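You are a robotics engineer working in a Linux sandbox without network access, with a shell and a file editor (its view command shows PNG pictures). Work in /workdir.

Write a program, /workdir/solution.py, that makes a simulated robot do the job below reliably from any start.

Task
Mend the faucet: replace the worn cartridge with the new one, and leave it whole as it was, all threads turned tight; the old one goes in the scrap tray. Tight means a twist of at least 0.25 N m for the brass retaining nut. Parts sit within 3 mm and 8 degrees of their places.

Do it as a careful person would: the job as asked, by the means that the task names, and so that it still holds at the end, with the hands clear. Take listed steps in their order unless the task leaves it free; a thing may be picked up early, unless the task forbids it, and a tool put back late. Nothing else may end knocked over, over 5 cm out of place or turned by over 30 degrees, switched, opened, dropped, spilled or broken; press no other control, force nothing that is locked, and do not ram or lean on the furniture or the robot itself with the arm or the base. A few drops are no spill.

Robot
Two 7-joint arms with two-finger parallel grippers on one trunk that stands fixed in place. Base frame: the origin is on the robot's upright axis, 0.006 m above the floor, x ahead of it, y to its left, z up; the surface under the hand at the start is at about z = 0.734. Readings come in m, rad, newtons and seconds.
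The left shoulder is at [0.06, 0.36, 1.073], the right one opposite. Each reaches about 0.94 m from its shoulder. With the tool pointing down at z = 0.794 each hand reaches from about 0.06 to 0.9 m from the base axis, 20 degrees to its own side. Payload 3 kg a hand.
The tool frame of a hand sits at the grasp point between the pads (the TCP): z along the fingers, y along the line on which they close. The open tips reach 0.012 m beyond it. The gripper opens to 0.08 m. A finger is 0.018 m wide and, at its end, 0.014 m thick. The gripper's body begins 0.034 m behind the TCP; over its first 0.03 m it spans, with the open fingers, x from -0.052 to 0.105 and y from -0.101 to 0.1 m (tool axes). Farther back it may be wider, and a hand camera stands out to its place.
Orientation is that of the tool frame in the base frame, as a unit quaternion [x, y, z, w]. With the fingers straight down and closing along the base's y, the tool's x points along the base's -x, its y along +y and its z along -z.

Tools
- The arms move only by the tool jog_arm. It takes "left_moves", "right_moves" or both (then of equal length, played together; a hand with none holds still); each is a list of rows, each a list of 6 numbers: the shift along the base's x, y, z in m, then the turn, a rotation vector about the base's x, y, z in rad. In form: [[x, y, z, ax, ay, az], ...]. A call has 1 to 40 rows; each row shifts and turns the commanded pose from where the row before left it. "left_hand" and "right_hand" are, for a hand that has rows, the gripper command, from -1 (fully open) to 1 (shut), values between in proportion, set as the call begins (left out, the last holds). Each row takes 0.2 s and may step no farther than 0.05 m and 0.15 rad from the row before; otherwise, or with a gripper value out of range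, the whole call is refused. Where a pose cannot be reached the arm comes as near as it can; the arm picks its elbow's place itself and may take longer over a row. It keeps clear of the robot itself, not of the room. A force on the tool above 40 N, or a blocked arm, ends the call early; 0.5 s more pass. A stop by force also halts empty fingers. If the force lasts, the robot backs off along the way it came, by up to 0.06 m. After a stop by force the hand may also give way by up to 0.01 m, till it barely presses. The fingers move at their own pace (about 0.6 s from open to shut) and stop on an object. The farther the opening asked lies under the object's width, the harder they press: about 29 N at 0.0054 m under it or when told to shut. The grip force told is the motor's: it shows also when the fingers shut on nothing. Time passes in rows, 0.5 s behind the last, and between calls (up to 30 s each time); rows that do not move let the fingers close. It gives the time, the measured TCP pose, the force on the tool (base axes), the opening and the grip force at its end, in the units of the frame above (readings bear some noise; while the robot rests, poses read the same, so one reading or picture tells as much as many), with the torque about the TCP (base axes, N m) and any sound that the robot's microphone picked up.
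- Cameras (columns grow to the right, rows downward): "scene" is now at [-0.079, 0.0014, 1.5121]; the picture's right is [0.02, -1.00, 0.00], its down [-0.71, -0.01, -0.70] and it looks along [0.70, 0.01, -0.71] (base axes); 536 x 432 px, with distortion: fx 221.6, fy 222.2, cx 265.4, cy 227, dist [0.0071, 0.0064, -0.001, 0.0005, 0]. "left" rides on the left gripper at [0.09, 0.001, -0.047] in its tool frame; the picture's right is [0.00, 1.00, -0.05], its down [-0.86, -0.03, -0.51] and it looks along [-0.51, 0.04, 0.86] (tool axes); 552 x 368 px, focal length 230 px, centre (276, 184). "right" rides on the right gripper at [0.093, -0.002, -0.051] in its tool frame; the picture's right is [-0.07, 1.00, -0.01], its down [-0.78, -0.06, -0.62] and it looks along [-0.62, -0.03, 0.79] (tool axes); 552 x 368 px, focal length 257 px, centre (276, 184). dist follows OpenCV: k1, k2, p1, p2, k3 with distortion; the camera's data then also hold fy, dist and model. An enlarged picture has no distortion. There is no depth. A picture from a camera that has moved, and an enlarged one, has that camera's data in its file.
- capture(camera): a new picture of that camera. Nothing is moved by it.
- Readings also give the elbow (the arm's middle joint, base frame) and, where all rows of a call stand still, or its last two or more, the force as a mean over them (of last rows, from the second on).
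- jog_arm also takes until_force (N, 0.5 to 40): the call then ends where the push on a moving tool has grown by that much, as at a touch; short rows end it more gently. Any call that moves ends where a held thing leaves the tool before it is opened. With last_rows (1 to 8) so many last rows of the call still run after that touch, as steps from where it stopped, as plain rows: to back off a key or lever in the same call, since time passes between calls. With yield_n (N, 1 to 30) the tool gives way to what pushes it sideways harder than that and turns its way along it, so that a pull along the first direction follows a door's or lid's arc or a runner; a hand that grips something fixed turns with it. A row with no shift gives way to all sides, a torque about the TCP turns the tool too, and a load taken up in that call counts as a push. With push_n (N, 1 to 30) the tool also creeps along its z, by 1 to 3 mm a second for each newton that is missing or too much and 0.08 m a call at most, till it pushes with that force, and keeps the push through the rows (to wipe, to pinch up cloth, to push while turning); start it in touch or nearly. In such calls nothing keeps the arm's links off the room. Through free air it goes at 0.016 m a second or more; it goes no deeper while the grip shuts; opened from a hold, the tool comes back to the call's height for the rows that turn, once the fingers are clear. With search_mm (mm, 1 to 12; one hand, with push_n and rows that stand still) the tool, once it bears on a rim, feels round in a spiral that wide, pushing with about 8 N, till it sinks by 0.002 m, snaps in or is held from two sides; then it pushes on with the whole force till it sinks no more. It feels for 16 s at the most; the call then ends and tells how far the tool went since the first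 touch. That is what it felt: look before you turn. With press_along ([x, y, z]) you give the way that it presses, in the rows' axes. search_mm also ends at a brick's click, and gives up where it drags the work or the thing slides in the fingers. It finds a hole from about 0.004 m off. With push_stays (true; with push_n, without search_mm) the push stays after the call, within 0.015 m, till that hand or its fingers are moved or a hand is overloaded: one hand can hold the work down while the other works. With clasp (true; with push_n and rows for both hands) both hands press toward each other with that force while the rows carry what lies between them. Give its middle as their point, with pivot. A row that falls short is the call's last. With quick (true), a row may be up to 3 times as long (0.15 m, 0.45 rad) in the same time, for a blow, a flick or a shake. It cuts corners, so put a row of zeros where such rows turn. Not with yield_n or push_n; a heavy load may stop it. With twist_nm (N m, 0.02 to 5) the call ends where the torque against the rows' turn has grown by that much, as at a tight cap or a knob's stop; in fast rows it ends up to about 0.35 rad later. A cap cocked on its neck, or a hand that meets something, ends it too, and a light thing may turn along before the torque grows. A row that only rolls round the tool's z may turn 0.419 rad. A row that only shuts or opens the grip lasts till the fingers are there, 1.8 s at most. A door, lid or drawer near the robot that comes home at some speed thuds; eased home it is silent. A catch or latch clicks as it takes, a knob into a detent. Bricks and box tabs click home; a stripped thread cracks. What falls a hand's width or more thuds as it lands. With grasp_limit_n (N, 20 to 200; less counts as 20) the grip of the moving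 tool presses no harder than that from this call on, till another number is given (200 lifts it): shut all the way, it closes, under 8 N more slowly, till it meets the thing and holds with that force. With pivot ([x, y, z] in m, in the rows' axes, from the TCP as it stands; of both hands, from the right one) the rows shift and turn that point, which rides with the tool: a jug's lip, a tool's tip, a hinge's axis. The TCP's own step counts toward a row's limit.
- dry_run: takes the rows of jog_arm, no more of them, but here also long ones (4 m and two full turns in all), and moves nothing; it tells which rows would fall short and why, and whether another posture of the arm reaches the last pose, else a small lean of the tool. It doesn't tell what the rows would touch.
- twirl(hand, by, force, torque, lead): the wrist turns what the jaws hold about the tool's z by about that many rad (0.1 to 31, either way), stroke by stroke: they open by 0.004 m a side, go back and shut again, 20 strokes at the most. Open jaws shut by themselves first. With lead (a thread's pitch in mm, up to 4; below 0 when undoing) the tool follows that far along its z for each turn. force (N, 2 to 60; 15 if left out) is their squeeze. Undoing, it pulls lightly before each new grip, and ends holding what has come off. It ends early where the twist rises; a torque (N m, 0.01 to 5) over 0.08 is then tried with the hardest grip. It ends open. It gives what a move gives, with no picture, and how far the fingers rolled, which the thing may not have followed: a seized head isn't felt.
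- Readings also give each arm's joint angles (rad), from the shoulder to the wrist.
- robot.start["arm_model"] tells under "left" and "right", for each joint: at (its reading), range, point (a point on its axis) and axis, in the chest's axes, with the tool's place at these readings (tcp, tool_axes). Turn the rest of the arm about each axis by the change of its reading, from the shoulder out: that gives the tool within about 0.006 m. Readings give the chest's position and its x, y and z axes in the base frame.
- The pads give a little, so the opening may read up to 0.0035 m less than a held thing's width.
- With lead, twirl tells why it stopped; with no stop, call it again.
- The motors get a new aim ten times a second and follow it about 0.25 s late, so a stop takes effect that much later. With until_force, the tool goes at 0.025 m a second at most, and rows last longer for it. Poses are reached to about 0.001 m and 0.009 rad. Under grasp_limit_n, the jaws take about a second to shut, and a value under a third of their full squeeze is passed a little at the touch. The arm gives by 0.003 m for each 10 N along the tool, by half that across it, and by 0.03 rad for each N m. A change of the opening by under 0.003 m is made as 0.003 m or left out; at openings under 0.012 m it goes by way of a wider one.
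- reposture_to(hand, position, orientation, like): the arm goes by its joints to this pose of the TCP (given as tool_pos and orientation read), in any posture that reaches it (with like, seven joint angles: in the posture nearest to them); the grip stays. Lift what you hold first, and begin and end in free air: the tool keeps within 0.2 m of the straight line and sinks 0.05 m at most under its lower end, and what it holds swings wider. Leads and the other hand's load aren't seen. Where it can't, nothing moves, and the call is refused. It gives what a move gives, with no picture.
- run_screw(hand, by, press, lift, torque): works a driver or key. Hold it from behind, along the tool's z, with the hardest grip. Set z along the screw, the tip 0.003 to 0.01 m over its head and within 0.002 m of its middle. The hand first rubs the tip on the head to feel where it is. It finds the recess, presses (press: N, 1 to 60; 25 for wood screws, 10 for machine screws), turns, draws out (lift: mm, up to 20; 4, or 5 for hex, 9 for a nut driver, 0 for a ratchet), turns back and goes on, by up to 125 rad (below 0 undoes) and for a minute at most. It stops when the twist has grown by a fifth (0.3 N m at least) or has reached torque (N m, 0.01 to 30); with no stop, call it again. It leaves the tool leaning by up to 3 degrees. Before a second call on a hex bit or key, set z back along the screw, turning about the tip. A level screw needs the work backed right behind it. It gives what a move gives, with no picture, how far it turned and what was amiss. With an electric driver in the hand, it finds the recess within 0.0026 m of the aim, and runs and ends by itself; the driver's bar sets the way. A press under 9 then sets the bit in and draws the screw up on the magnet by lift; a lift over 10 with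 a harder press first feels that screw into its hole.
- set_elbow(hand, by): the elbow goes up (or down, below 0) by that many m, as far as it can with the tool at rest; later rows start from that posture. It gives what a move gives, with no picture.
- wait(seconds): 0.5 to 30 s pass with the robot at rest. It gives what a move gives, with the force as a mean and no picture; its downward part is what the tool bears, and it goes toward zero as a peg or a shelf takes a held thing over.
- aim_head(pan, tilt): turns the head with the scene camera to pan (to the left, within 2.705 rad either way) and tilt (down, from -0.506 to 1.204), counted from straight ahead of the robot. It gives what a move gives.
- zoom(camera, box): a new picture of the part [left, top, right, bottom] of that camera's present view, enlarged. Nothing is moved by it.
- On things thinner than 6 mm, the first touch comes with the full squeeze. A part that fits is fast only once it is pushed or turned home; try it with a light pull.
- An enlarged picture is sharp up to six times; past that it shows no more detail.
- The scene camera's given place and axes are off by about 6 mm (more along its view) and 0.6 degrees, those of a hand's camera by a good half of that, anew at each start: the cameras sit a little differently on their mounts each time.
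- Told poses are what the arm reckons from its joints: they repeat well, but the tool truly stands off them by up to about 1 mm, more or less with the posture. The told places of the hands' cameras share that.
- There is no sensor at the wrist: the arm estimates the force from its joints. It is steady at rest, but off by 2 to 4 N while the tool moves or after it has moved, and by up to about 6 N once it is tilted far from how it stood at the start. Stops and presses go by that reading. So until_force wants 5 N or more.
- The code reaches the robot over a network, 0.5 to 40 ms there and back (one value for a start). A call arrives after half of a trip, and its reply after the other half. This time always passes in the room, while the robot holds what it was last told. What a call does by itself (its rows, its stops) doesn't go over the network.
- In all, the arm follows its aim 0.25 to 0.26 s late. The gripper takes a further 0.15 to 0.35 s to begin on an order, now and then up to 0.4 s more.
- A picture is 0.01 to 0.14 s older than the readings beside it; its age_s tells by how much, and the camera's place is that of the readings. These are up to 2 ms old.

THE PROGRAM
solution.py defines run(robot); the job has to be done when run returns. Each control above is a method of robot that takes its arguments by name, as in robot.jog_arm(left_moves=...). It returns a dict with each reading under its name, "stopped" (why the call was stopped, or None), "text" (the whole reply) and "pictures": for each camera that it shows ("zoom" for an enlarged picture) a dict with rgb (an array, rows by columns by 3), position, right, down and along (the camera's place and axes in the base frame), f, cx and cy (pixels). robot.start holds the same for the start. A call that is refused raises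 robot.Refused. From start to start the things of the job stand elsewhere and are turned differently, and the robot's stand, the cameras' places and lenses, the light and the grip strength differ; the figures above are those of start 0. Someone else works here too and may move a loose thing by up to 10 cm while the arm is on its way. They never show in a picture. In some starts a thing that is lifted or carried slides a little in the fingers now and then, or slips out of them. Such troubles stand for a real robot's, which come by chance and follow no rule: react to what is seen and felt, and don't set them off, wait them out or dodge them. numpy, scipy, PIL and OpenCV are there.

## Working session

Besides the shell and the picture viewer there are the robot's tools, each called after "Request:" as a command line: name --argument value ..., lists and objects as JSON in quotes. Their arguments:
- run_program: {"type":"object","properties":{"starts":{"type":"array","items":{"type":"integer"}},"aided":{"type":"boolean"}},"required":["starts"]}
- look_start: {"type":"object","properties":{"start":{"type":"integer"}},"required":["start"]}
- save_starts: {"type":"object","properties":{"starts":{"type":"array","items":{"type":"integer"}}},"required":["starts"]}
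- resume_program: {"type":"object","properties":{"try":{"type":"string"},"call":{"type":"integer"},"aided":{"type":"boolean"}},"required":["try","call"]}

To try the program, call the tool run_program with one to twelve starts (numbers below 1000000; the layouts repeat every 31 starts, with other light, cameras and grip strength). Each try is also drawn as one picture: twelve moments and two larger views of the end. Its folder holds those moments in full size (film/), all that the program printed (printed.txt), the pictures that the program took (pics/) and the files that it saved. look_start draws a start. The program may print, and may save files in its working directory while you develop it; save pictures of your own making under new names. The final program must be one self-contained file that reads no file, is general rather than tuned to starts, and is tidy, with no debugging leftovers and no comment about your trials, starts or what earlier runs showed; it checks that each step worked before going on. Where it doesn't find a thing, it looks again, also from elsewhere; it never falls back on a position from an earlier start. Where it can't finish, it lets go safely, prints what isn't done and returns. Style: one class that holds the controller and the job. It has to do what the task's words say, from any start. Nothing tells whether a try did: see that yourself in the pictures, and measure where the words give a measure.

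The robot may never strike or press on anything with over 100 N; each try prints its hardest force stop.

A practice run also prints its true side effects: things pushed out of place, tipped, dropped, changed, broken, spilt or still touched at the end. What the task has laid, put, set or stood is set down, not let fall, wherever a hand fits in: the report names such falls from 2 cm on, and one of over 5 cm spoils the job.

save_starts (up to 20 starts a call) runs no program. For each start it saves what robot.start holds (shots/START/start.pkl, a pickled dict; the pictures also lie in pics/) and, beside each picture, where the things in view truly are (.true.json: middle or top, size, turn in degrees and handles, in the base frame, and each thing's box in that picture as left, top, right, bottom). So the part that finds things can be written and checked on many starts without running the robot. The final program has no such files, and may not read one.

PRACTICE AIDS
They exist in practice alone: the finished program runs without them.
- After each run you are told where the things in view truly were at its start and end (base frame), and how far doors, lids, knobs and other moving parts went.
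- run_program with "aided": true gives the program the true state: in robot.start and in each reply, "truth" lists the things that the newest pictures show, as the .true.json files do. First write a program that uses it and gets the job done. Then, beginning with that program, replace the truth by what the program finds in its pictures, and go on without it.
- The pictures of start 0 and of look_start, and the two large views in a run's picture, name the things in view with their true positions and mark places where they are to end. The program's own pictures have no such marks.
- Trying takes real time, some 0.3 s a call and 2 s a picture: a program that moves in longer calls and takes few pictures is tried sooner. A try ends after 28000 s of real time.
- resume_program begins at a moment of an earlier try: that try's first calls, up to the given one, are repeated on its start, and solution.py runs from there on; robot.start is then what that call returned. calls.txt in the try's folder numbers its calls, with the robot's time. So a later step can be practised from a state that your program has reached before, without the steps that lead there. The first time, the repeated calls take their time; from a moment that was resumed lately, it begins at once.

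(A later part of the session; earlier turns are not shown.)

```bash
cd /workdir && cat src/00_head.py src/10_class.py src/20_vision.py
```

```text
"""Replace the worn cartridge of a mixer faucet and put the faucet together again.

The hand cameras find every part by fitting its edges.  Lever, dome and nut are taken off and set
aside on bare table, the cartridges are exchanged, and the three go back on in reverse order.
"""

import itertools
import re
from functools import partial
from types import SimpleNamespace

import cv2
import numpy as np
from scipy.optimize import least_squares
from scipy.spatial.transform import Rotation

MM = 1e-3
DEG = np.pi / 180
UP = np.array([0.0, 0.0, 1.0])
DOWN = np.diag([-1.0, 1.0, -1.0, 1.0])  # the tool pointing down, its camera on the side of -x
SIDES = {"left": 1, "right": -1}
PARTS = ("lever", "dome", "nut", "worn cartridge", "new cartridge")

# Shapes in mm; their common scale is measured.  A frame has its origin in the middle of the thing's
# foot and z along its axis; the lever's handle and the spout point along x.
#   rims: (radius, z) of circular edges        walls: (radius, from z, to z) of cylinders
#   lines: chains of straight edges            solid, bar: (z, radius) profile and box that hide edges
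#   boxes: corners of what must be kept clear of        sight: (x, z, radius) of what a close view shows
#   grip, width: height (a scaled and a fixed share) at which the jaws take it, and its width there
#   pitches: degrees at which it can rest      seat: height of the foot on the faucet
#   entry, resists: heights over the seat at which the close fit begins, and at which it takes force
#   tips: opening and height at which the fingertips can press a part that snaps on
SHAPES = {
    "cartridge": dict(
        rims=[(17.8, 0.5), (18.5, 5.2), (18.4, 9.2), (17.7, 42.0), (12.7, 42.0), (12.6, 51.3), (5.0, 52.2), (5.2, 76.2)],
        walls=[(18.3, 2, 41), (12.7, 42, 51), (5.1, 53, 76)],
        solid=[(0, 18.0), (41.4, 18.0), (41.5, 12.5), (51.6, 12.5), (51.7, 5.1), (77, 5.1)],
        boxes=[[(-18, -18, 0), (18, 18, 52)], [(-6, -6, 52), (6, 6, 77)]],
        sight=(0, 38, 45), grip=(52.2, 15.5), width=10.4, pitches=(0, 90), seat=88.5, entry=24, resists=20.5),
    "nut": dict(
        corners=12,
        rims=[(25.0, 0.0), (24.9, 32.8), (13.0, 33.5)],
        walls=[(24.9, 1, 32)],
        solid=[(0, 24.1), (33.5, 24.1)],
        boxes=[[(-24, -24, 0), (24, 24, 34)]],
        sight=(0, 17, 35), grip=(64.9, -31), width=48.0, pitches=(0, 90, 180), seat=100.7, entry=13, resists=4.5),
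    "dome": dict(
        rims=[(27.7, 0.0), (25.1, 39.7), (13.1, 42.8)],
        walls=[(27.7, 1, 33)],
        solid=[(0, 27.7), (34.7, 27.7), (39.7, 24.5), (41.6, 15.0)],
        boxes=[[(-27, -27, 0), (27, 27, 42)]],
        sight=(0, 21, 38), grip=(66.6, -31), width=54.6, pitches=(0, 90, 180), seat=99.0, entry=37, resists=2.0,
        tips=(28, 41.6)),
    "lever": dict(
        rims=[(17.8, 0.4), (17.8, 23.8), (14.6, 27.1)],
        walls=[(17.8, 1, 23)],
        dots=[(5.2, 3.0, 27.0), (-5.2, 3.0, 27.0)],
        lines=[[(20, 7.7, 23.5), (84, 7.6, 24.4)], [(20, -7.7, 23.5), (84, -7.6, 24.4)],
               [(86.9, -6, 25.5), (86.9, 6, 25.5)]],
        solid=[(0, 17.7), (24, 17.7), (27, 14.2)], bar=[(10, -7, 17), (85, 7, 23.4)],
        boxes=[[(-18, -18, 0), (18, 18, 27)], [(18, -8, 16), (88, 8, 27)]],
        sight=(33, 18, 58), grip=(0, 16.5), width=35.0, pitches=(0, 13, 180), seat=147.4, entry=19, resists=3.0,
        tips=(0, 27)),
    "body": dict(
        rims=[(27.3, 99.1), (22.0, 99.4), (21.4, 112.3), (18.6, 110.7)],
        walls=[(27.5, 70, 98), (22.0, 100, 111)],
        solid=[(21, 27.5), (98, 27.5), (98.8, 21.8), (110, 21.8)],
        boxes=[[(-28, -28, 0), (28, 28, 112)]],
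        sight=(0, 130, 52)),
    "faucet": dict(
        rims=[(33.0, 22.0)],
        walls=[(27.5, 30, 70)],
        lines=[[(127, 0, 20), (-43.3, 119.5, 20), (-127, 0, 20), (43.3, -119.5, 20), (127, 0, 20)],
               [(32, 11.5, 60), (130, 11.5, 99)], [(32, -11.5, 60), (130, -11.5, 99)]],
        boxes=[[(20, -13, 45), (75, 13, 92)], [(75, -14, 60), (176, 14, 117)]],
        slab=(-35 * DEG, [(-104, -73, 0), (104, 73, 21)]),
        sight=(20, 50, 160)),
    "leaflet": dict(
        unscaled=True,
        lines=[[(-210, -96, 2), (210, -96, 2), (210, 59, 264), (-210, 59, 264), (-210, -96, 2)]],
        boxes=[[(-212, 19.5 * k - 98, 0), (212, 98 - 4.5 * k, 33.3 * (k + 1))] for k in range(8)]),
}

# The arms, in m and rad, and spheres (x, y, z, radius) that cover a gripper's body and its camera.
UPPER_ARM, FOREARM, FOREARM_CRANK, WRIST_OFFSET, TOOL_LENGTH = 0.3266, 0.3928, 0.2116, 0.088, 0.207
LONGEST_SPAN, WIDEST_TURN = 0.714, 2.7
TURNS, LEANS = np.arange(0, 360, 30) * DEG, np.arange(-50, 51, 10) * DEG
STIFFNESS = 1850.0  # N/m against a push down
HAND_SPHERES = np.array([(0, y, -0.066, 0.032) for y in (-0.075, -0.04, 0, 0.04, 0.075)]
                        + [(-0.028, y, -0.06, 0.026) for y in (-0.05, 0, 0.05)]
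                        + [(0.09, 0, -0.055, 0.022), (0.06, 0, -0.085, 0.028), (0, 0, -0.15, 0.075), (0, 0, -0.22, 0.07)])

# Views that tell how a hand camera sits: the wrist's turn, its sway, the thing's place in the tool's axes.
CALIBRATION_VIEWS = [(0.0, 0.0, (0, 0, 0.2)), (-2.0, 0.0, (0, 0, 0.16)), (-2.0, 0.0, (0, 0, 0.09)),
                     (-0.6, 0.3, (0.02, 0.05, 0.13)), (0.0, 0.0, (0.04, 0, 0.095)), (0.6, -0.3, (0.02, -0.05, 0.11)),
                     (2.0, 0.0, (0, 0, 0.09)), (2.0, 0.0, (0, 0, 0.17))]

TABLE_GUESS = 0.74
TRAY_FLOOR = 0.004
CELL = 0.004
GRID = np.dstack(np.meshgrid(np.arange(0.2, 1.12, CELL), np.arange(-0.7, 0.7, CELL)))
GOOD_MATCH = 0.34
HOVER = 0.065
PITCH = 1.5 * MM
TIGHT = 0.5  # N m
LIGHT, FIRM = 4.0, 31.0  # N
ATTEMPTS = 8


class FaucetRepair:
    """Controller and job.  A step that fails raises RuntimeError and is tried again."""

    def __init__(self, robot):
        self.robot = robot
        self.readings = dict(robot.start)
        self.sounds = []
        self.strain = np.zeros(3)  # how far the commanded place is off the tool's during a push
        self.cameras = {}  # hand -> its camera's last picture and the tool's pose then
        self.mounts = {hand: np.zeros(6) for hand in SIDES}
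        self.calibrated = False
        self.working = "right"  # the hand that has to make room before the other one moves
        self.failures = 0  # of the present step
        self.scale = 0.96
        self.table = TABLE_GUESS
        self.poses = {}  # thing -> 4x4 pose
        self.lost = {}  # part -> where it last was
        self.mounted = ["worn cartridge", "nut", "dome", "lever"]
        self.held = None  # name, hand, width, and the hold: the tool's pose in the part's frame
        self.tray = None  # a box is a pose and its half sizes
        self.clutter = []
        self.bare = None  # for each cell of the grid, how far the bare table reaches round it

    # ------------------------------------------------------------------ geometry

    @staticmethod
    def frame(position=(0, 0, 0), yaw=0.0, pitch=0.0, roll=0.0):
        """4x4 pose: turned about z, then about its own y, then about its own x."""
        pose = np.eye(4)
        pose[:3, :3] = Rotation.from_euler("ZYX", [yaw, pitch, roll]).as_matrix()
        pose[:3, 3] = position
        return pose

    @staticmethod
    def shifted(pose, by):
        pose = pose.copy()
        pose[..., :3, 3] += by
        return pose

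    @staticmethod
    def placed(pose, points):
        return np.asarray(points, float) @ pose[:3, :3].T + pose[:3, 3]

    @staticmethod
    def unit(vectors):
        return vectors / np.maximum(np.linalg.norm(vectors, axis=-1, keepdims=True), 1e-12)

    @staticmethod
    def wrapped(angle, period=2 * np.pi):
        return (angle + period / 2) % period - period / 2

    @staticmethod
    def heading(vector):
        return np.arctan2(vector[..., 1], vector[..., 0])

    @staticmethod
    def tilt(pose):
        return np.arccos(np.clip(pose[2, 2], -1, 1))

    # ------------------------------------------------------------------ pictures

    def view_of(self, hand, picture, blinds=()):
        """A hand camera's picture; blinds are the corners of solids that are in the way."""
        rgb = np.asarray(picture["rgb"])
        view = SimpleNamespace(hand=hand, picture=picture, rgb=rgb, f=picture["f"], fields={},
                               centre=np.array([picture["cx"], picture["cy"]]) - 0.5,
                               clear=np.pad(np.ones(np.array(rgb.shape[:2]) - 6, np.uint8), 3))
        self.correct(view, self.mounts[hand])
        for corners in blinds:
            pixels = np.clip(self.project(view, corners), -5000, 5000).round().astype(np.int32)
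            cv2.fillConvexPoly(view.clear, cv2.convexHull(pixels), 0)
        return view

    @staticmethod
    def correct(view, mount):
        """Set the view's camera: as told, but for the mount's error (a shift and a turn in the camera's axes)."""
        axes = np.array([view.picture[key] for key in ("right", "down", "along")], float)
        view.eye = np.array(view.picture["position"]) + mount[:3] @ axes
        view.axes = Rotation.from_rotvec(mount[3:]).as_matrix() @ axes

    @staticmethod
    def project(view, points):
        local = (np.asarray(points) - view.eye) @ view.axes.T
        return view.centre + view.f * local[..., :2] / np.maximum(local[..., 2:], 1e-3)

    @staticmethod
    def on_level(view, pixels, z):
        """Where the rays through the pixels meet the level plane at height z."""
        flat = (np.asarray(pixels, float) - view.centre) / view.f
        rays = np.concatenate([flat, np.ones_like(flat[..., :1])], -1) @ view.axes
        return view.eye + rays * (z - view.eye[2]) / np.minimum(rays[..., 2:], -1e-3)

    @staticmethod
    def pixels_per_metre(view, point):
        return view.f / max((point - view.eye) @ view.axes[2], 0.02)

    @staticmethod
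    def cells(view, pixels):
        """Rows and columns of the pixels; those outside the picture fall on its border."""
        pixels = np.clip(pixels + 0.5, 0, np.array(view.clear.shape[::-1]) - 1).astype(int)
        return pixels[..., 1], pixels[..., 0]

    @staticmethod
    def sample(image, pixels):
        pixels = pixels.astype(np.float32)
        return cv2.remap(image, pixels[..., 0], pixels[..., 1], cv2.INTER_LINEAR)

    @staticmethod
    def colours(view):
        """Logarithmic brightness, redness and blueness."""
        if "colours" not in view.fields:
            red, green, blue = np.log(cv2.GaussianBlur(view.rgb.astype(np.float32), (0, 0), 0.9) + 25).transpose(2, 0, 1)
            view.fields["colours"] = np.dstack([(red + green + blue) / 3, red - green, blue - (red + green) / 2])
        return view.fields["colours"]

    def edge_field(self, view):
        """Cosine and sine of twice the edges' direction, with length near 1 on the crest of a clear edge."""
        if "edges" not in view.fields:
            image = self.colours(view) * np.float32([1.0, 1.5, 1.5])
            dx, dy = cv2.Sobel(image, -1, 1, 0, scale=0.125), cv2.Sobel(image, -1, 0, 1, scale=0.125)
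            xx, yy, xy = (dx * dx).sum(2), (dy * dy).sum(2), (dx * dy).sum(2)
            crest = cv2.dilate(xx + yy, np.ones((5, 5), np.uint8)) + max(4 * np.median(xx + yy), 0.012 ** 2)
            view.fields["edges"] = np.dstack([xx - yy, 2 * xy]) * np.float32(view.clear / crest)[..., None]
        return view.fields["edges"]

    def edges_near(self, view, radius):
        """For each of 12 directions, the strongest such edge within the radius of each pixel."""
        if radius not in view.fields:
            field = self.edge_field(view)
            length = np.linalg.norm(field, axis=2)
            disc = cv2.getStructuringElement(cv2.MORPH_ELLIPSE, (2 * radius + 1, 2 * radius + 1))
            layers = []
            for angle in np.arange(12) * np.pi / 6:
                along = np.maximum(2 * field @ np.float32([np.cos(angle), np.sin(angle)]) - length, 0)
                layers.append(np.pad(cv2.GaussianBlur(cv2.dilate(along, disc), (0, 0), 0.4 * radius)[1:-1, 1:-1], 1))
            view.fields[radius] = np.array(layers)
        return view.fields[radius]

    # ------------------------------------------------------------------ fitting shapes to edges

    def along_lines(self, lines, spacing):
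        """Points and directions along straight edges."""
        points, tangents = [], []
        for start, end in np.asarray(lines, float):
            count = max(2, round(np.linalg.norm(end - start) / spacing))
            points.append(start + (end - start) * (np.arange(count)[:, None] + 0.5) / count)
            tangents.append(np.tile(self.unit(end - start), (count, 1)))
        return np.vstack(points), np.vstack(tangents)

    @staticmethod
    def shape(name):
        return SHAPES[name.split()[-1]]

    def size(self, name, key):
        """A measure of the thing, in m."""
        return np.array(self.shape(name)[key]) * MM * (1.0 if "unscaled" in self.shape(name) else self.scale)

    def middle(self, name, pose=None):
        x, z, _ = self.size(name, "sight")
        return self.placed(self.poses[name] if pose is None else pose, (x, 0, z))

    def edges_of(self, shape, eye):
        """Points (mm) and directions on the shape's edges, with its cylinders' outlines as the eye sees them."""

        def ring(radius, z, angles):
            return np.stack([radius * np.cos(angles), radius * np.sin(angles), np.full(len(angles), z)], 1)

        side = 2 * np.pi / shape.get("corners", 1)
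        lines = [pair for chain in shape.get("lines", []) for pair in itertools.pairwise(chain)]
        circles = list(shape.get("dots", []))
        for radius, z in shape.get("rims", []):
            if "corners" in shape:
                lines += itertools.pairwise(ring(radius, z, side * (np.arange(shape["corners"] + 1) + 0.5)))
            else:
                circles.append((0, radius, z))
        for radius, low, high in shape.get("walls", []):
            angles = self.heading(eye) + np.array([1, -1]) * np.arccos(radius / max(np.hypot(*eye[:2]), radius))
            if "corners" in shape:
                angles = side * (angles // side + 0.5)
            lines += zip(ring(radius, low, angles), ring(radius, high, angles))
        pieces = [self.along_lines(lines, 3.0)]
        for y, radius, z in circles:
            angles = np.linspace(0, 2 * np.pi, round(12 + 1.5 * radius), endpoint=False)
            pieces.append((ring(radius, z, angles) + [0, y, 0], ring(1, 0, angles + np.pi / 2)))
        return [np.vstack(part) for part in zip(*pieces)]

    def outline(self, shown, hiding, eye):
        """Points and directions on the edges that the eye sees; the things are given as (name, height in mm)."""
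        metres = MM * (1.0 if "unscaled" in self.shape(shown[0][0]) else self.scale)
        eye = eye / metres
        edges = [self.edges_of(self.shape(name), eye) for name, _ in shown]
        points = np.vstack([edge[0] + lift * UP for edge, (_, lift) in zip(edges, shown)])
        rays = points[:, None] + self.unit(eye - points)[:, None] * np.geomspace(1.5, 90, 22)[:, None]
        hidden = np.zeros(rays.shape[:2], bool)
        for name, lift in hiding:
            shape, z = self.shape(name), rays[..., 2] - lift
            if "solid" in shape:
                heights, radii = np.transpose(shape["solid"])
                width = np.minimum(np.interp(z - 0.4, heights, radii, 0, 0), np.interp(z + 0.4, heights, radii, 0, 0))
                hidden |= np.hypot(rays[..., 0], rays[..., 1]) < width - 0.25
            if "bar" in shape:
                low, high = np.array(shape["bar"]) + lift * UP
                hidden |= np.all((rays > low) & (rays < high), -1)
        seen = ~hidden.any(1)
        return points[seen] * metres, np.vstack([edge[1] for edge in edges])[seen]

    def model_of(self, name):
        """A function from the eye, in the thing's frame, to the edges seen.  Body and faucet come with their parts."""
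        stack = [("body", 0)] + [(part, self.shape(part)["seat"]) for part in self.mounted]
        shown = hiding = {"body": stack, "faucet": stack + [("faucet", 0)]}.get(name, [(name, 0)])
        if name in self.mounted:
            hiding = [(part, lift - self.shape(name)["seat"]) for part, lift in stack]
        return lambda eye: self.outline(shown, hiding, eye)

    def drawn(self, view, model, pose):
        """The model's edge points in its own frame, their pixels, and the edges' normals in the picture."""
        points, tangents = model(self.placed(np.linalg.inv(pose), view.eye))
        pixels = self.project(view, self.placed(pose, points))
        along = self.unit(self.project(view, self.placed(pose, points + 1e-4 * tangents)) - pixels)
        return points, pixels, along[:, ::-1] * [1, -1]

    def edge_strength(self, view, pixels, normals, steps):
        """Strength of edges of the expected direction, at steps along each normal."""
        field = self.sample(self.edge_field(view), pixels[:, None] + normals[:, None] * steps[:, None])
        double = 2 * self.heading(normals)[:, None]
        along = field[..., 0] * np.cos(double) + field[..., 1] * np.sin(double)
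        return np.maximum(3 * along - 2 * np.linalg.norm(field, axis=2), 0)

    def match(self, views, model, pose, tolerance=0.7):
        """How well the model's edges lie on edges of the pictures, within the tolerance in pixels; from 0 to 1."""
        scores = []
        for view in views:
            _, pixels, normals = self.drawn(view, model, pose)
            strength = self.edge_strength(view, pixels, normals, np.linspace(-tolerance, tolerance, 7)).max(1)
            scores.append(strength.sum() / max(view.clear[self.cells(view, pixels)].sum(), 0.6 * len(pixels)))
        return float(np.mean(scores))

    def sweep(self, view, model, pose, shifts, radius):
        """Rough match of the model for each of the shifts; edges count within the radius in pixels."""
        points, pixels, normals = self.drawn(view, model, pose)
        some = slice(None, None, max(1, len(points) // 110))
        layers = self.edges_near(view, int(np.clip(round(radius), 1, 12)))
        layer = np.round(self.heading(normals[some]) * 12 / np.pi).astype(int) % 12
        row, column = self.cells(view, self.project(view, self.placed(pose, points[some]) + shifts[:, None]))
        return layers[layer, row, column].sum(1) / np.maximum(view.clear[row, column].sum(1), 0.6 * len(layer))

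    def refine(self, views, model, pose, slack, reach, axes=np.eye(3)):
        """Pull the model onto the edges that lie within reach (m) of it.

        slack tells how far it may shift along, and turn about, each of the axes (0: not at all).
        """
        slack = np.asarray(slack, float)
        free = slack > 0
        gone = np.zeros(6)
        for share in (1, 1, 0.6, 0.6, 0.35, 0.2, 0.1, 0.1):
            rows, errors = [np.diag(1 / slack[free])], [-gone[free] / slack[free]]
            for view in views:
                points, pixels, normals = self.drawn(view, model, pose)
                density = self.pixels_per_metre(view, pose[:3, 3])
                span = max(2.0, share * reach * density)
                steps = np.linspace(-1.5 * span, 1.5 * span, 2 * int(2 * span) + 9)
                strength = self.edge_strength(view, pixels, normals, steps)
                best = steps[np.argmax(strength * np.exp(-0.5 * (steps / span) ** 2), 1)]
                around = (strength * np.exp(-0.25 * (steps - best[:, None]) ** 2)) ** 2
                offset = (around * steps).sum(1) / (around.sum(1) + 1e-9)
                weight = np.sqrt(around.max(1) ** 0.5 / (1 + (2 * offset / span) ** 2)) / span
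                arms = points @ pose[:3, :3].T
                motions = [np.broadcast_to(axis, arms.shape) for axis in axes.T]
                motions += [np.cross(axis, arms) for axis in axes.T]
                moved = self.project(view, arms + pose[:3, 3] + 1e-5 * np.array(motions)[free])
                rows.append((((moved - pixels) * normals).sum(2) * weight).T / 1e-5)
                errors.append(offset * weight)
            change = np.zeros(6)
            change[free] = np.linalg.lstsq(np.vstack(rows), np.concatenate(errors), rcond=None)[0]
            gone += change
            pose = self.shifted(pose, axes @ change[:3])
            pose[:3, :3] = Rotation.from_rotvec(axes @ change[3:]).as_matrix() @ pose[:3, :3]
        return pose

    def fit(self, views, model, guesses, spread, step, slack, axes=np.eye(3), tries=4, tolerance=0.7):
        """The best pose of the model within the spread (along the axes) of any guess, and its match."""
        ticks = [np.arange(-round(size / step), round(size / step) + 1) * step for size in spread]
        shifts = np.array(list(itertools.product(*ticks))) @ axes.T
        middle = np.mean([guess[:3, 3] for guess in guesses], 0)
        rough = []
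        for guess in guesses:
            scores = sum(self.sweep(view, model, guess, shifts, 0.7 * step * self.pixels_per_metre(view, middle))
                         for view in views)
            for _ in range(min(2, len(shifts))):
                best = scores.argmax()
                rough.append((scores[best], self.shifted(guess, shifts[best])))
                scores = np.where(np.linalg.norm(shifts - shifts[best], axis=1) < 1.5 * step, 0, scores)
        rough.sort(key=lambda entry: -entry[0])
        poses = [self.refine(views, model, pose, slack, step, axes) for _, pose in rough[:tries]]
        return max(((pose, self.match(views, model, pose, tolerance)) for pose in poses), key=lambda entry: entry[1])
```

```bash
cd /workdir && cat src/30_motion.py
```

```text
    # ------------------------------------------------------------------ the robot

    def call(self, control, **arguments):
        """Use a control; note its readings and sounds, and whether a held part is still there."""
        try:
            reply = getattr(self.robot, control)(**arguments)
        except self.robot.Refused as refusal:
            raise RuntimeError(f"{control} was refused: {refusal}") from refusal
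        self.readings.update(reply)
        self.sounds += re.findall(r"\b(snap|pop|crack)", " ".join(re.findall("heard:.*", reply["text"])))
        if reply["stopped"]:
            self.strain = np.zeros(3)
        held = self.held
        if held:
            self.poses[held.name] = self.tool(held.hand) @ np.linalg.inv(held.hold)
            if self.opening(held.hand) < held.width - 0.003 or "left the tool" in (reply["stopped"] or ""):
                self.lose(held.name)
                raise RuntimeError(f"the {held.name} slipped out of the fingers")
        return reply

    def tool(self, hand):
        pose = self.frame(self.readings[f"{hand}_tool_pos"])
        pose[:3, :3] = Rotation.from_quat(self.readings[f"{hand}_orientation"]).as_matrix()
        return pose

    def force(self, hand):
        return np.array(self.readings[f"{hand}_wrist_force"])

    def twist(self, hand):
        return self.readings[f"{hand}_torque"][2]

    def opening(self, hand):
        return self.readings[f"{hand}_grip_width"]

    def jog(self, hand, rows, **options):
        """Play rows of shifts and turns; returns why they were stopped, if they were."""
        return self.call("jog_arm", **{f"{hand}_moves": np.asarray(rows, float).tolist()}, **options)["stopped"]

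    def nudge(self, hand, shift, turn=0.0, rows=1, **options):
        """Shift the tool and turn it about the vertical."""
        return self.jog(hand, [np.r_[shift, 0, 0, turn] / rows] * rows, **options)

    def set_jaws(self, hand, opening):
        self.jog(hand, np.zeros((2, 6)), **{f"{hand}_hand": float(np.clip(1 - opening / 0.04, -1, 1))})
        for _ in range(3):
            if abs(self.opening(hand) - opening) < 0.003 or (opening == 0 and self.readings[f"{hand}_finger_force"] > 12):
                return
            self.call("wait", seconds=0.5)

    def fingers(self, hand):
        """The corners of each finger, with a margin."""
        corners = np.array([(x, self.opening(hand) / 2 + y, z) for x in (-0.011, 0.011)
                            for y, z in ((-0.001, 0.013), (0.015, 0.013), (-0.001, -0.036), (0.033, -0.036))])
        return [self.placed(self.tool(hand), corners * [1, side, 1]) for side in (1, -1)]

    def corners_of(self, name):
        return [self.placed(self.poses[name], list(itertools.product(*zip(low - 2 * MM, high + 2 * MM))))
                for low, high in self.size(name, "boxes")]

    def blinds(self, hand, wanted):
        """The fingers, and the loose parts but for the wanted one."""
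        loose = [name for name in PARTS if name in self.poses and name not in self.mounted and name != wanted]
        return self.fingers(hand) + [corners for name in loose for corners in self.corners_of(name)]

    def capture(self, hand, wanted=None):
        picture = self.call("capture", camera=hand)["pictures"][hand]
        self.cameras[hand] = (picture, self.tool(hand))
        return self.view_of(hand, picture, self.blinds(hand, wanted))

    def zoom(self, hand, name, margin=0.008):
        """An enlarged view of the thing."""
        picture, tool_then = self.cameras[hand]
        view = self.view_of(hand, picture)
        point = self.placed(tool_then @ np.linalg.inv(self.tool(hand)), self.middle(name))
        radius = (self.size(name, "sight")[2] + margin) * self.pixels_per_metre(view, point)
        whole = np.array(view.clear.shape[::-1])
        half = whole * np.clip(radius / whole[1], 1 / 12, 1 / 2)
        centre = np.clip(self.project(view, point), half, whole - half)
        box = [round(edge) for edge in (*(centre - half), *(centre + half))]
        return self.view_of(hand, self.call("zoom", camera=hand, box=box)["pictures"]["zoom"], self.blinds(hand, name))

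    # ------------------------------------------------------------------ reach and room

    @staticmethod
    def shoulder(hand):
        return np.array([0.06, 0.36 * SIDES[hand], 1.073])

    def posture(self, hand, tools, swivel=0.0):
        """The arm for each pose of the tool, with the elbow swivelled that far from its highest place."""
        axis = tools[:, :3, 2]
        flange = tools[:, :3, 3] - TOOL_LENGTH * axis
        forearm = self.unit(flange - self.shoulder(hand))
        for _ in range(3):
            hinge = self.unit(np.cross(forearm, axis))
            wrist = flange - WRIST_OFFSET * np.cross(axis, hinge)
            span = np.linalg.norm(wrist - self.shoulder(hand), axis=1, keepdims=True)
            line = (wrist - self.shoulder(hand)) / span
            across = self.unit(np.cross(UP, line))
            raised = np.cross(line, across) * np.cos(swivel) + across * np.sin(swivel)
            dip = np.arccos(np.clip((span ** 2 + FOREARM ** 2 - UPPER_ARM ** 2) / (2 * span * FOREARM), -1, 1))
            forearm = line * np.cos(dip + FOREARM_CRANK) - raised * np.sin(dip + FOREARM_CRANK)
        turn = np.arctan2(-(tools[:, :3, 0] * hinge).sum(1), (tools[:, :3, 1] * hinge).sum(1))
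        return SimpleNamespace(
            wrist=wrist, elbow=wrist - FOREARM * (line * np.cos(dip) - raised * np.sin(dip)), forearm=forearm,
            inward=-SIDES[hand] * hinge, span=span[:, 0], turn=self.wrapped(turn + SIDES[hand] * np.pi / 4),
            bend=(forearm * axis).sum(1), roll=(hinge * across).sum(1))

    def boxes_of(self, name):
        """The boxes that a thing fills, each as a pose and its half sizes."""
        corners = [(self.poses[name], box) for box in self.size(name, "boxes")]
        if "slab" in self.shape(name):
            yaw, box = self.shape(name)["slab"]
            corners.append((self.poses[name] @ self.frame(yaw=yaw), np.array(box) * MM * self.scale))
        return [(pose @ self.frame((low + high) / 2), (high - low) / 2) for pose, (low, high) in corners]

    def obstacles(self, ignored=()):
        ignored = [*ignored, self.held and self.held.name]
        boxes = [box for name in self.poses if name not in ignored for box in self.boxes_of(name)]
        return boxes + self.clutter + ([self.tray] if self.tray and "tray" not in ignored else [])

    @staticmethod
    def distance(points, boxes, flat=False):
        """From each point to the nearest of the boxes; if flat, as seen from above."""
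        nearest = np.full(points.shape[:-1], 1.0)
        for pose, half in boxes:
            beyond = np.abs((points - pose[:3, 3]) * [1, 1, not flat] @ pose[:3, :3]) - half
            nearest = np.minimum(nearest, np.sqrt(np.square(np.maximum(beyond, 0)).sum(-1)))
        return nearest

    def room(self, hand, tools, opening, ignored=(), swivel=25 * DEG):
        """For each pose of the tool, the least gap between arm, hand or held part and the things round them."""
        spheres = [HAND_SPHERES] + [[(0, side * (opening / 2 + 0.007), 0.002, 0.011),
                                     (0, side * (opening / 2 + 0.016), -0.02, 0.015)] for side in (1, -1)]
        if self.held and self.held.name not in ignored:
            corners = [corner for low, high in self.size(self.held.name, "boxes")
                       for corner in itertools.product(*zip(low, (low + high) / 2, high))]
            spheres.append(np.c_[self.placed(np.linalg.inv(self.held.hold), corners), np.zeros(len(corners))])
        spheres = np.vstack(spheres)
        centres = [(tools[:, :3, :3] @ spheres[:, :3].T).transpose(0, 2, 1) + tools[:, None, :3, 3]]
        radii = list(spheres[:, 3])
        for arm in (self.posture(hand, tools, side * swivel) for side in (1, -1)):
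            for back, aside, radius in ((0, 0, 0.06), (0, 0.07, 0.06), (0.07, 0.085, 0.045), (0.14, 0.07, 0.05),
                                        (0.21, 0.03, 0.065), (0.29, 0, 0.07)):
                centres.append((arm.wrist - back * arm.forearm + aside * arm.inward)[:, None])
                radii.append(radius)
            centres.append(arm.elbow[:, None])
            radii.append(0.08)
        centres = np.concatenate(centres, 1)
        over_table = 0.03 + 5 * (centres[..., 2] - 1.15 * np.array(radii) - self.table)
        return np.minimum(self.distance(centres, self.obstacles(ignored)) - radii, over_table).min(1)

    def effort(self, hand, tools, opening, ignored=()):
        """How awkward each pose of the tool is; infinite if it is out of reach or too near to something."""
        arm = self.posture(hand, tools)
        able = ((arm.span < LONGEST_SPAN) & (arm.span > 0.25) & (np.abs(arm.turn) < WIDEST_TURN)
                & (arm.bend < 0.96) & (arm.bend > -0.75) & (arm.roll > -0.3))
        room = np.zeros(len(tools))
        if able.any():
            room[able] = self.room(hand, tools[able], opening, ignored)
        effort = (np.maximum(0.035 - room, 0) / 0.015) ** 2 + (np.maximum(arm.span - 0.685, 0) / 0.02) ** 2
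        return np.where(room > 0.008, effort + 0.2 * (arm.turn / 2) ** 4, np.inf)

    # ------------------------------------------------------------------ moving

    def between(self, hand, start, goal, step):
        """Poses along the straight way to the goal; the tool turns the way round that the wrist allows."""
        swings, yaws = [], []
        for pose in (start, goal):
            swings.append(self.unit(np.cross(-UP, pose[:3, 2])) * self.tilt(pose @ DOWN))
            yaws.append(self.heading(Rotation.from_rotvec(-swings[-1]).apply(-pose[:3, 0])))
        ends = np.array([start, goal])
        expected = np.diff(self.posture(hand, ends).turn + self.heading(ends[:, :3, 3] - self.shoulder(hand)))[0]
        turn = expected + self.wrapped(yaws[1] - yaws[0] - expected)
        shift, swing = goal[:3, 3] - start[:3, 3], swings[1] - swings[0]
        count = int(max(np.linalg.norm(shift) / step, (abs(turn) + np.linalg.norm(swing)) / 0.145)) + 1
        shares = np.linspace(0, 1, count + 1)[:, None]
        poses = np.tile(np.eye(4), (count + 1, 1, 1))
        poses[:, :3, :3] = (Rotation.from_rotvec(swings[0] + shares * swing)
                            * Rotation.from_rotvec((yaws[0] + shares * turn) * UP)).as_matrix()
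        poses[:, :3, 3] = start[:3, 3] + shares * shift
        return poses @ DOWN

    def glide(self, hand, goal, step=0.03, **options):
        """Go straight to the goal."""
        poses = self.between(hand, self.tool(hand), goal, step)
        turns = Rotation.from_matrix(poses[1:, :3, :3] @ poses[:-1, :3, :3].transpose(0, 2, 1)).as_rotvec()
        rows = np.c_[np.diff(poses[:, :3, 3], axis=0), turns]
        for first in range(0, len(rows), 40):
            stopped = self.jog(hand, rows[first:first + 40], **options)
            if stopped:
                raise RuntimeError(f"the {hand} hand was stopped: {stopped}")
        if not self.near(self.tool(hand), goal, 0.008, 4 * DEG):
            raise RuntimeError(f"the {hand} hand fell short of its goal")

    @staticmethod
    def near(one, other, distance, angle):
        turn = Rotation.from_matrix(one[:3, :3] @ other[:3, :3].T).magnitude()
        return np.linalg.norm(one[:3, 3] - other[:3, 3]) < distance and turn < angle

    def settle(self, hand, goal):
        """Take out what a move has left of the way to the goal."""
        for gain in (0.9, 0.6, 0.6, 0.5, 0.5):
            tool = self.tool(hand)
            error = np.r_[goal[:3, 3] - tool[:3, 3], Rotation.from_matrix(goal[:3, :3] @ tool[:3, :3].T).as_rotvec()]
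            if np.hypot(*error[:2]) < 0.35 * MM and abs(error[2]) < MM and np.linalg.norm(error[3:]) < 0.6 * DEG:
                return
            self.jog(hand, [gain * error])

    def lower(self, hand, goal):
        """Go down to the goal gently, and stop if something is in the way."""
        self.glide(hand, self.shifted(goal, 1.5 * MM * UP), 0.005, until_force=11)
        self.settle(hand, goal)

    def push(self, hand, force, depth):
        """Creep straight down until the tool bears with the force or a part snaps; False if not within the depth."""
        start = self.tool(hand)[:3, 3]
        self.sounds = []
        for _ in range(70):
            here, felt = self.tool(hand)[:3, 3], self.force(hand)
            bears = felt[2] > force + (-2 if -self.strain[2] * STIFFNESS > force else 4)
            if bears or "snap" in self.sounds:
                return True
            if start[2] - here[2] > depth:
                break
            step = 0.6 * (start - here) + 0.1 * MM * (felt - np.clip(felt, -3.5, 3.5))
            step[2] = -(1.2 if -self.strain[2] > MM and felt[2] > force - 9 else 2.4) * MM
            if not self.nudge(hand, step):
                self.strain += here + step - self.tool(hand)[:3, 3]
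        return False

    def relax(self, hand):
        """End a push."""
        strain, self.strain = self.strain, np.zeros(3)
        if np.linalg.norm(strain) > MM:
            self.nudge(hand, -0.9 * strain)

    def over(self, hand, tool, height):
        return self.within_reach(hand, self.shifted(tool, height * UP), LONGEST_SPAN + 0.002)

    def rise(self, hand, by):
        self.glide(hand, self.over(hand, self.tool(hand), by), 0.01)

    def within_reach(self, hand, tool, span):
        """The pose, drawn toward the shoulder if the arm would span more than that."""
        excess = max(self.posture(hand, tool[None]).span[0] - span, 0)
        return self.shifted(tool, 1.15 * excess * self.unit((self.shoulder(hand) - tool[:3, 3]) * [1, 1, 0]))

    def routes(self, hand, start, goal):
        """Ways to the goal, each as its corners: the straight one, then ever higher ones."""
        yield [goal]
        lowest = max(start[2, 3], goal[2, 3])
        across = (goal[:3, 3] - start[:3, 3]) * [1, 1, 0]
        for height in np.arange(lowest, max(lowest + 0.1, self.table + 0.45), 0.04):
            for early, late in ((0.4, 0.4), (0, 0.4), (0.4, 0), (0, 0)):
                corners = [self.shifted(start, early * across + (height - start[2, 3]) * UP),
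                           self.shifted(goal, -late * across + (height - goal[2, 3]) * UP)]
                yield [self.within_reach(hand, corner, LONGEST_SPAN - 0.004)
                       for corner, end in zip(corners, (start, goal)) if corner[2, 3] > end[2, 3] + 0.002] + [goal]

    def travel(self, hand, goal):
        """Take the lowest way to the goal that keeps clear of everything; the other hand makes room first."""
        if self.working not in (None, hand):
            self.park(self.working)
        self.working = hand
        start = self.tool(hand)
        needed = min(0.025, *self.room(hand, np.array([start, goal]), self.opening(hand), swivel=35 * DEG)) - 0.004
        for corners in self.routes(hand, start, goal):
            poses = np.vstack([self.between(hand, *leg, 0.012) for leg in itertools.pairwise([start] + corners)])
            gone = np.linalg.norm(poses[:, :3, 3] - start[:3, 3], axis=1)
            room = self.room(hand, poses, self.opening(hand), swivel=35 * DEG)
            if np.all(room >= np.maximum(needed, np.minimum(needed + 0.2 * gone, 0.004))):
                for corner in corners:
                    self.glide(hand, corner, 0.025 if self.held else 0.04)
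                    self.raise_elbow(hand)
                return
        raise RuntimeError(f"there is no free way for the {hand} hand")

    def raise_elbow(self, hand):
        """Bring the elbow back up if it has swung aside."""
        arm, elbow = self.posture(hand, self.tool(hand)[None]), np.array(self.readings[f"{hand}_elbow"])
        line = self.unit(arm.wrist[0] - self.shoulder(hand))
        now, best = (self.unit(np.cross(line, point - self.shoulder(hand))) for point in (elbow, arm.elbow[0]))
        if now @ best < np.cos(22 * DEG) and arm.elbow[0, 2] - elbow[2] > 0.008:
            self.call("set_elbow", hand=hand, by=float(arm.elbow[0, 2] - elbow[2]))

    def park(self, hand):
        self.travel(hand, self.frame((0.45, 0.52 * SIDES[hand], self.table + 0.42)) @ DOWN)
        self.working = None

    def viewpoint(self, hand, point, offset, turn, sway=0.0):
        """A pose that has the point at the offset in the tool's axes, leaning or standing back only if it must."""
        outward = self.heading(point - self.shoulder(hand))
        choices = np.array(list(itertools.product(np.arange(0, 61, 10) * DEG, (0, 0.03, 0.06, 0.1, 0.16, 0.24))))
        wrist = self.frame(yaw=turn - SIDES[hand] * np.pi / 4) @ DOWN
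        tools = np.array([self.frame(point, outward, -lean, sway) @ wrist @ self.frame(-np.array(offset) - back * UP)
                          for lean, back in choices])
        return self.cheapest(self.effort(hand, tools, self.opening(hand)) + choices @ [3, 15], tools)

    def from_both_sides(self, hand, point, x, z, turn=0.0, aside=0.065):
        """Stop in turn at two places that have the point at x and z of the tool's axes, once to either side."""
        for y in (aside, -aside):
            self.travel(hand, self.viewpoint(hand, point, (x, y, z), turn))
            yield
```

```bash
cd /workdir && cat src/40_find.py
```

```text
    # ------------------------------------------------------------------ the table from above

    def from_above(self, views, height):
        """For each view, its colours less the table's on the grid at that height, and which cells it shows."""
        points = np.dstack([GRID, np.full(GRID.shape[:2], self.table + height)])
        plain = (np.abs(GRID - [0.64, 0]) < [0.28, 0.5]).all(2)
        if self.bare is not None:
            plain = (self.bare > 0.02) & (np.abs(GRID - [0.68, 0]) < [0.32, 0.55]).all(2)
        maps, shown = [], []
        for view in views:
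            pixels = np.clip(self.project(view, points), -10, 5000)
            colours = cv2.medianBlur(self.sample(self.colours(view), pixels), 3)
            shown.append(view.clear[self.cells(view, pixels)] > 0)
            maps.append(colours - np.median(colours[shown[-1] & plain], 0) if (shown[-1] & plain).any() else 0 * colours)
        return np.array(maps), np.array(shown)

    @staticmethod
    def agreed(marks, shown):
        """The cells that are marked in all views that show them, of which there have to be two."""
        return ((marks | ~shown).all(0) & (shown.sum(0) >= 2)).astype(np.uint8)

    def patches(self, mask, height):
        """A box on the table round each patch of the grid."""
        boxes = []
        for contour in cv2.findContours(mask, cv2.RETR_LIST, cv2.CHAIN_APPROX_SIMPLE)[0]:
            if cv2.contourArea(contour, oriented=True) < 0:
                centre, sides, angle = cv2.minAreaRect(contour)
                pose = self.frame((*(GRID[0, 0] + CELL * np.array(centre)), self.table + height / 2), angle * DEG)
                boxes.append((pose, np.array([*(CELL * (np.array(sides) + 1)), height]) / 2))
        return boxes

    def find_tray(self, views):
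        """The scrap tray is the red thing of a tray's size."""
        colours, shown = self.from_above(views, 0.034)
        red = cv2.morphologyEx(self.agreed(colours[..., 1] > 0.2, shown), cv2.MORPH_CLOSE, np.ones((9, 9), np.uint8))
        trays = [box for box in self.patches(red, 0.038)
                 if 0.058 < box[1][:2].max() < 0.09 and 0.044 < box[1][:2].min() < 0.072]
        if trays:
            self.tray = min(trays, key=lambda box: self.off_axis(box[0]))
        return bool(trays)

    def find_new_cartridge(self, views):
        """The new cartridge is the bluest thing on the table; returns its pose or None."""
        colours, shown = self.from_above(views, 0.022)
        blue = np.array([cv2.dilate(layer, None, iterations=3) for layer in colours[..., 2] * shown])
        blue = cv2.GaussianBlur(np.where(shown, blue, 2).min(0) * (shown.sum(0) >= 2), (0, 0), 1.5)
        blue *= np.linalg.norm(GRID - self.poses["faucet"][:2, 3], axis=2) < 0.5
        if blue.max() < 0.3:
            return None
        return self.frame((*GRID.reshape(-1, 2)[blue.argmax()], self.table + TRAY_FLOOR))

    def map_table(self, views):
        """Where the table is bare, and which other things lie on it."""
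        colours, shown = self.from_above(views, 0.0)
        covered = self.agreed(np.linalg.norm(colours / [0.5, 0.1, 0.14], axis=-1) > 1, shown)
        covered = cv2.morphologyEx(covered, cv2.MORPH_OPEN, np.ones((4, 4), np.uint8))
        self.bare = CELL * cv2.distanceTransform(np.uint8((covered == 0) & (shown.sum(0) >= 2)), cv2.DIST_L2, 5)
        self.clutter = []
        known = self.obstacles()
        self.clutter = [(pose, half) for pose, half in self.patches(covered, 0.075)
                        if 0.015 < half[:2].max() < 0.055 and self.distance(pose[:3, 3], known, flat=True) > 0.05]

    def fit_standing(self, views, name, pose, yaws):
        """The pose of a large thing that stands near that pose, turned from it by about one of the yaws; or None."""
        guesses = [pose @ self.frame(yaw=yaw * DEG) for yaw in yaws]
        height = 0.018 if name == "faucet" and not self.calibrated else 0.0
        pose, match = self.fit(views, self.model_of(name), guesses, (0.012, 0.012, height), 0.006,
                               (0.02, 0.02, height, 0, 0, 0.2), tolerance=2.5)
        return pose if match > GOOD_MATCH else None

    def find_standing(self, views, name, centre, spread):
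        """The pose of a large thing that stands, turned any way, within the spread of the centre; or None."""
        guesses = [self.frame((*centre, self.table), yaw) for yaw in np.arange(0, 360, 6) * DEG]
        height = 0.015 if name == "faucet" and not self.calibrated else 0.0
        rough, _ = self.fit(views, self.model_of(name), guesses, (*spread, 0), 0.012, (0.02, 0.02, height, 0, 0, 0.2),
                            tries=8, tolerance=2.5)
        return self.fit_standing(views, name, rough, (-4, 0, 4, 180))

    def set_faucet(self, pose):
        """Note the faucet's pose; the parts on it go along."""
        self.poses["faucet"] = self.poses["body"] = pose
        for name in self.mounted:
            self.poses[name] = self.seat(name)

    def seat(self, name):
        return self.poses["faucet"] @ self.frame(self.size(name, "seat") * UP)

    def off_axis(self, pose):
        return np.linalg.norm(pose[..., :2, 3] - self.poses["faucet"][:2, 3], axis=-1)

    def read_table(self, views):
        """Find what stands round the faucet; returns whether all of it was found."""
        found = {"leaflet": self.find_standing(views, "leaflet", self.poses["faucet"][:2, 3], (0.4, 0.24))}
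        if "worn cartridge" in self.mounted:
            found["new cartridge"] = self.find_new_cartridge(views)
        self.poses.update({name: pose for name, pose in found.items() if pose is not None})
        complete = self.find_tray(views) and all(pose is not None for pose in found.values())
        self.map_table(views)
        return complete

    def survey(self):
        """Look over the whole table from above, from more places if something is missed."""
        views = []
        for places in ([(0.62, 0.33), (0.52, 0.08)], [(0.42, 0.3), (0.64, 0.12)], [(0.55, 0.45), (0.56, 0.2)]):
            for hand, (x, y) in itertools.product(SIDES, places):
                self.travel(hand, self.frame((x, y * SIDES[hand], TABLE_GUESS + 0.45), 0, 11 * DEG) @ DOWN)
                views.append(self.capture(hand, "new cartridge"))
            faucet = self.find_standing(views, "faucet", (0.67, 0), (0.24, 0.34))
            if faucet is not None:
                self.table = faucet[2, 3]
                self.set_faucet(faucet)
                if self.read_table(views[-4:]) or (len(views) > 4 and self.read_table(views)):
                    return views
        raise RuntimeError("faucet, leaflet, scrap tray and new cartridge were not all found")

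    # ------------------------------------------------------------------ how the cameras sit

    def calibrate(self):
        """Look at the faucet from all sides with both hands; that gives the cameras' mounts, scale and table."""
        views = []
        for hand in sorted(SIDES, key=lambda hand: hand == self.nearest_hand(self.middle("body"))):
            for turn, sway, offset in CALIBRATION_VIEWS:
                self.travel(hand, self.viewpoint(hand, self.middle("body"), offset, turn, sway))
                views.append(self.zoom(hand, "body", 0.018))
        for spread in (0.021, 0.006):
            misses = self.adjust(self.sightings(views, spread))
            for view in views:
                self.correct(view, self.mounts[view.hand])
        if any(sum(miss < 1.2 * MM for miss in misses[hand]) < 5 for hand in SIDES):
            self.mounts = {hand: np.zeros(6) for hand in SIDES}
            raise RuntimeError("the views of the faucet do not agree")
        self.calibrated = True

    def sightings(self, views, spread):
        """Each view that shows the faucet's head, with the head's place in the camera's axes."""
        guesses = [self.poses["body"] @ self.frame(yaw=yaw * DEG) for yaw in (-4, 0, 4)]
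        found = []
        for view in views:
            pose, match = self.fit([view], self.model_of("body"), guesses, [spread] * 3, 0.003,
                                   (0.01, 0.01, 0.01, 0, 0, 0.1), tolerance=1.0)
            if match > GOOD_MATCH:
                found.append((view, view.axes @ (self.middle("body", pose) - view.eye)))
        return found

    def adjust(self, sightings):
        """Set mounts, scale and the faucet's place so that the sightings agree; returns each hand's misses."""
        first = self.middle("body")

        def misses(unknowns):
            for view, seen in sightings:
                mount = unknowns[4:10] if view.hand == "left" else unknowns[10:16]
                self.correct(view, mount)
                place = view.axes @ (first + unknowns[:3] + SIDES[view.hand] * unknowns[16:] - view.eye)
                miss, ray = place - seen * (1 + unknowns[3]), self.unit(seen)
                yield miss - 0.85 * (miss @ ray) * ray

        def residuals(unknowns):
            return np.concatenate([unknowns / doubts] + [miss / (0.2 * MM) for miss in misses(unknowns)])

        doubts = np.r_[[0.02] * 3, 0.06, [0.0035, 0.0035, 0.006, 0.007, 0.007, 0.007] * 2, [0.5 * MM] * 3]
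        unknowns = least_squares(residuals, np.zeros(19), loss="soft_l1", f_scale=2.0, x_scale=doubts).x
        sizes = [np.linalg.norm(miss) for miss in misses(unknowns)]
        self.mounts = {"left": unknowns[4:10], "right": unknowns[10:16]}
        self.scale *= 1 + unknowns[3]
        self.set_faucet(self.shifted(self.poses["faucet"], first + unknowns[:3] - self.middle("body")))
        self.table = self.poses["faucet"][2, 3]
        return {hand: [size for size, (view, _) in zip(sizes, sightings) if view.hand == hand] for hand in SIDES}

    # ------------------------------------------------------------------ close looks

    def nearest_hand(self, point):
        return min(SIDES, key=lambda hand: np.linalg.norm(point - self.shoulder(hand)))

    def close_up(self, hand, name):
        """Stop at two places close over the thing, at other ones after each failure."""
        load = self.held.hold[2, 3] if self.held else 0.0
        turn = (0.0, 0.9, -0.9)[self.failures % 3]
        return self.from_both_sides(hand, self.middle(name), 0.03, 0.085 + load, turn)

    def far_off(self, hand, point, height):
        """Stop at two places that have the table round the point in the middle of the picture."""
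        turn = SIDES[hand] * (0.8, -0.6, 1.8)[self.failures % 3]
        return self.from_both_sides(hand, np.array([*point[:2], self.table]), 0.07 - 0.45 * height, height, turn)

    def rests(self, name):
        """The ways in which the part can lie on a level surface, with its middle over the origin."""
        corners = [corner for box in self.size(name, "boxes") for corner in itertools.product(*box.T)]
        poses = []
        for pitch in self.shape(name)["pitches"]:
            period = 360 if name == "lever" or pitch % 180 else 360 / self.shape(name).get("corners", 360)
            for yaw in np.arange(0, period, 7.5):
                pose = self.frame(yaw=yaw * DEG, pitch=pitch * DEG)
                foot = [*self.middle(name, pose)[:2], self.placed(pose, corners)[:, 2].min()]
                poses.append(self.shifted(pose, -np.array(foot)))
        return poses

    def lose(self, name):
        self.held = None
        self.lost.setdefault(name, self.middle(name))
        del self.poses[name]

    def locate(self, hand, name):
        """Measure a part where it should be: at rest on something level or, if that fits much better, askew."""
        views = [self.zoom(hand, name, 0.012) for _ in self.close_up(hand, name)]
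        model, expected = self.model_of(name), self.poses[name]
        guesses = [self.shifted(rest, self.middle(name) - self.middle(name, rest)) for rest in self.rests(name)
                   if rest[:3, 2] @ expected[:3, 2] > 0.9 and (name != "lever" or rest[:3, 0] @ expected[:3, 0] > 0.9)]
        pose, match = self.fit(views, model, guesses or [expected], (0.021, 0.021, 0.009), 0.003,
                               (0.01, 0.01, 0.01, 0, 0, 0.2), tries=6)
        guesses = [pose] + [pose @ self.frame(yaw=turn, pitch=pitch * DEG) @ self.frame(yaw=-turn)
                            for turn in TURNS[::2] for pitch in (10, 22)]
        askew, better = self.fit(views, model, guesses, [0.009] * 3, 0.003, (0.01, 0.01, 0.01, 0.2, 0.2, 0.2))
        if max(match, better - 0.07) < GOOD_MATCH:
            if name in self.mounted:
                self.locate_faucet(hand)
            else:
                self.lose(name)
            raise RuntimeError(f"the {name} is not where it should be")
        self.poses[name] = askew if better - 0.07 > match else pose
        self.lost.pop(name, None)

    def search(self, name):
        """Look for a lost part: on the faucet, its slab, the table and the trays, ever farther round."""
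        last, model = self.lost[name], self.model_of(name)
        hand, slack = self.nearest_hand(last), (0.01, 0.01, 0.004, 0, 0, 0.2)
        slab = self.shape("faucet")["slab"][1][1][2] * MM * self.scale
        seated = [self.seat(name) @ self.frame(0.024 * UP, yaw, pitch * DEG)
                  for yaw in np.arange(0, 360, 10) * DEG for pitch in (0, 14, 28)]
        for height, spread, step in ((0.2, 0.13, 0.006), (0.32, 0.3, 0.01)):
            views = [self.capture(hand) for _ in self.far_off(hand, last, height)]
            levels = [TRAY_FLOOR / 2] + [slab] * bool(self.off_axis(self.frame(last)) < spread + 0.1)
            lying = [self.shifted(rest, [*last[:2], self.table + level]) for rest in self.rests(name) for level in levels]
            fits = [self.fit(views, model, lying, (spread, spread, 0), step, slack, tries=24)]
            if self.off_axis(self.frame(last)) < 0.07:
                fits.append(self.fit(views, model, seated, (0.008, 0.008, 0.024), 0.004, slack, tries=8))
            pose, match = max(fits, key=lambda entry: entry[1])
            if match > GOOD_MATCH:
                self.poses[name] = pose
                return
        raise RuntimeError(f"the {name} was not found")

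    def locate_faucet(self, hand):
        """Measure the faucet anew: its turn by the slab, its axis by its head."""
        wide, close = zip(*[(self.capture(hand), self.zoom(hand, "body")) for _ in self.close_up(hand, "body")])
        rough = self.fit_standing(wide, "faucet", self.poses["faucet"], range(-15, 16, 5))
        if rough is not None:
            guesses = [rough @ self.frame(yaw=yaw * DEG) for yaw in (-15, -7.5, 0, 7.5)]
            head, match = self.fit(close, self.model_of("body"), guesses, (0.006, 0.006, 0.002), 0.002,
                                   (0.005, 0.005, 0.003, 0, 0, 0.2))
            if match > GOOD_MATCH:
                self.set_faucet(self.shifted(rough, head[:3, 3] - rough[:3, 3]))
                return
        moved = self.find_standing(wide, "faucet", self.poses["faucet"][:2, 3], (0.13, 0.13))
        if moved is None:
            self.survey()
        else:
            self.set_faucet(moved)
        raise RuntimeError("the faucet is not where it should be")

    def locate_tray(self, hand):
        """Measure the scrap tray anew, looking past what the hand holds."""
        if not self.find_tray([self.capture(hand, None if self.held else "worn cartridge")
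                               for _ in self.from_both_sides(hand, self.tray[0][:3, 3], 0.02, 0.2, aside=0.12)]):
            self.survey()

    def check_hold(self):
        """See how the part sits in the jaws: whether it has slid down or, if that fits much better, swung."""
        held = self.held
        views = [self.zoom(held.hand, held.name)]
        model, tool = self.model_of(held.name), self.tool(held.hand)
        axes = self.frame(yaw=self.heading(tool[:3, 1]) - np.pi / 2)[:3, :3]
        spin = 0.1 * (held.name == "lever")
        pose, match = self.fit(views, model, [self.poses[held.name]], (0, 0, 0.012), 0.002,
                               (0, 0.001, 0.005, 0, 0, spin), axes)
        guesses = [tool @ self.frame(pitch=pitch * DEG) @ np.linalg.inv(held.hold) for pitch in range(-36, 37, 6)]
        swung, better = self.fit(views, model, guesses, (0.008, 0, 0.012), 0.002,
                                 (0.005, 0.001, 0.005, 0, 0.2, spin), axes, tries=8)
        if max(match, better - 0.05) > 0.7 * GOOD_MATCH:
            held.hold = np.linalg.inv(swung if better - 0.05 > match else pose) @ tool
```

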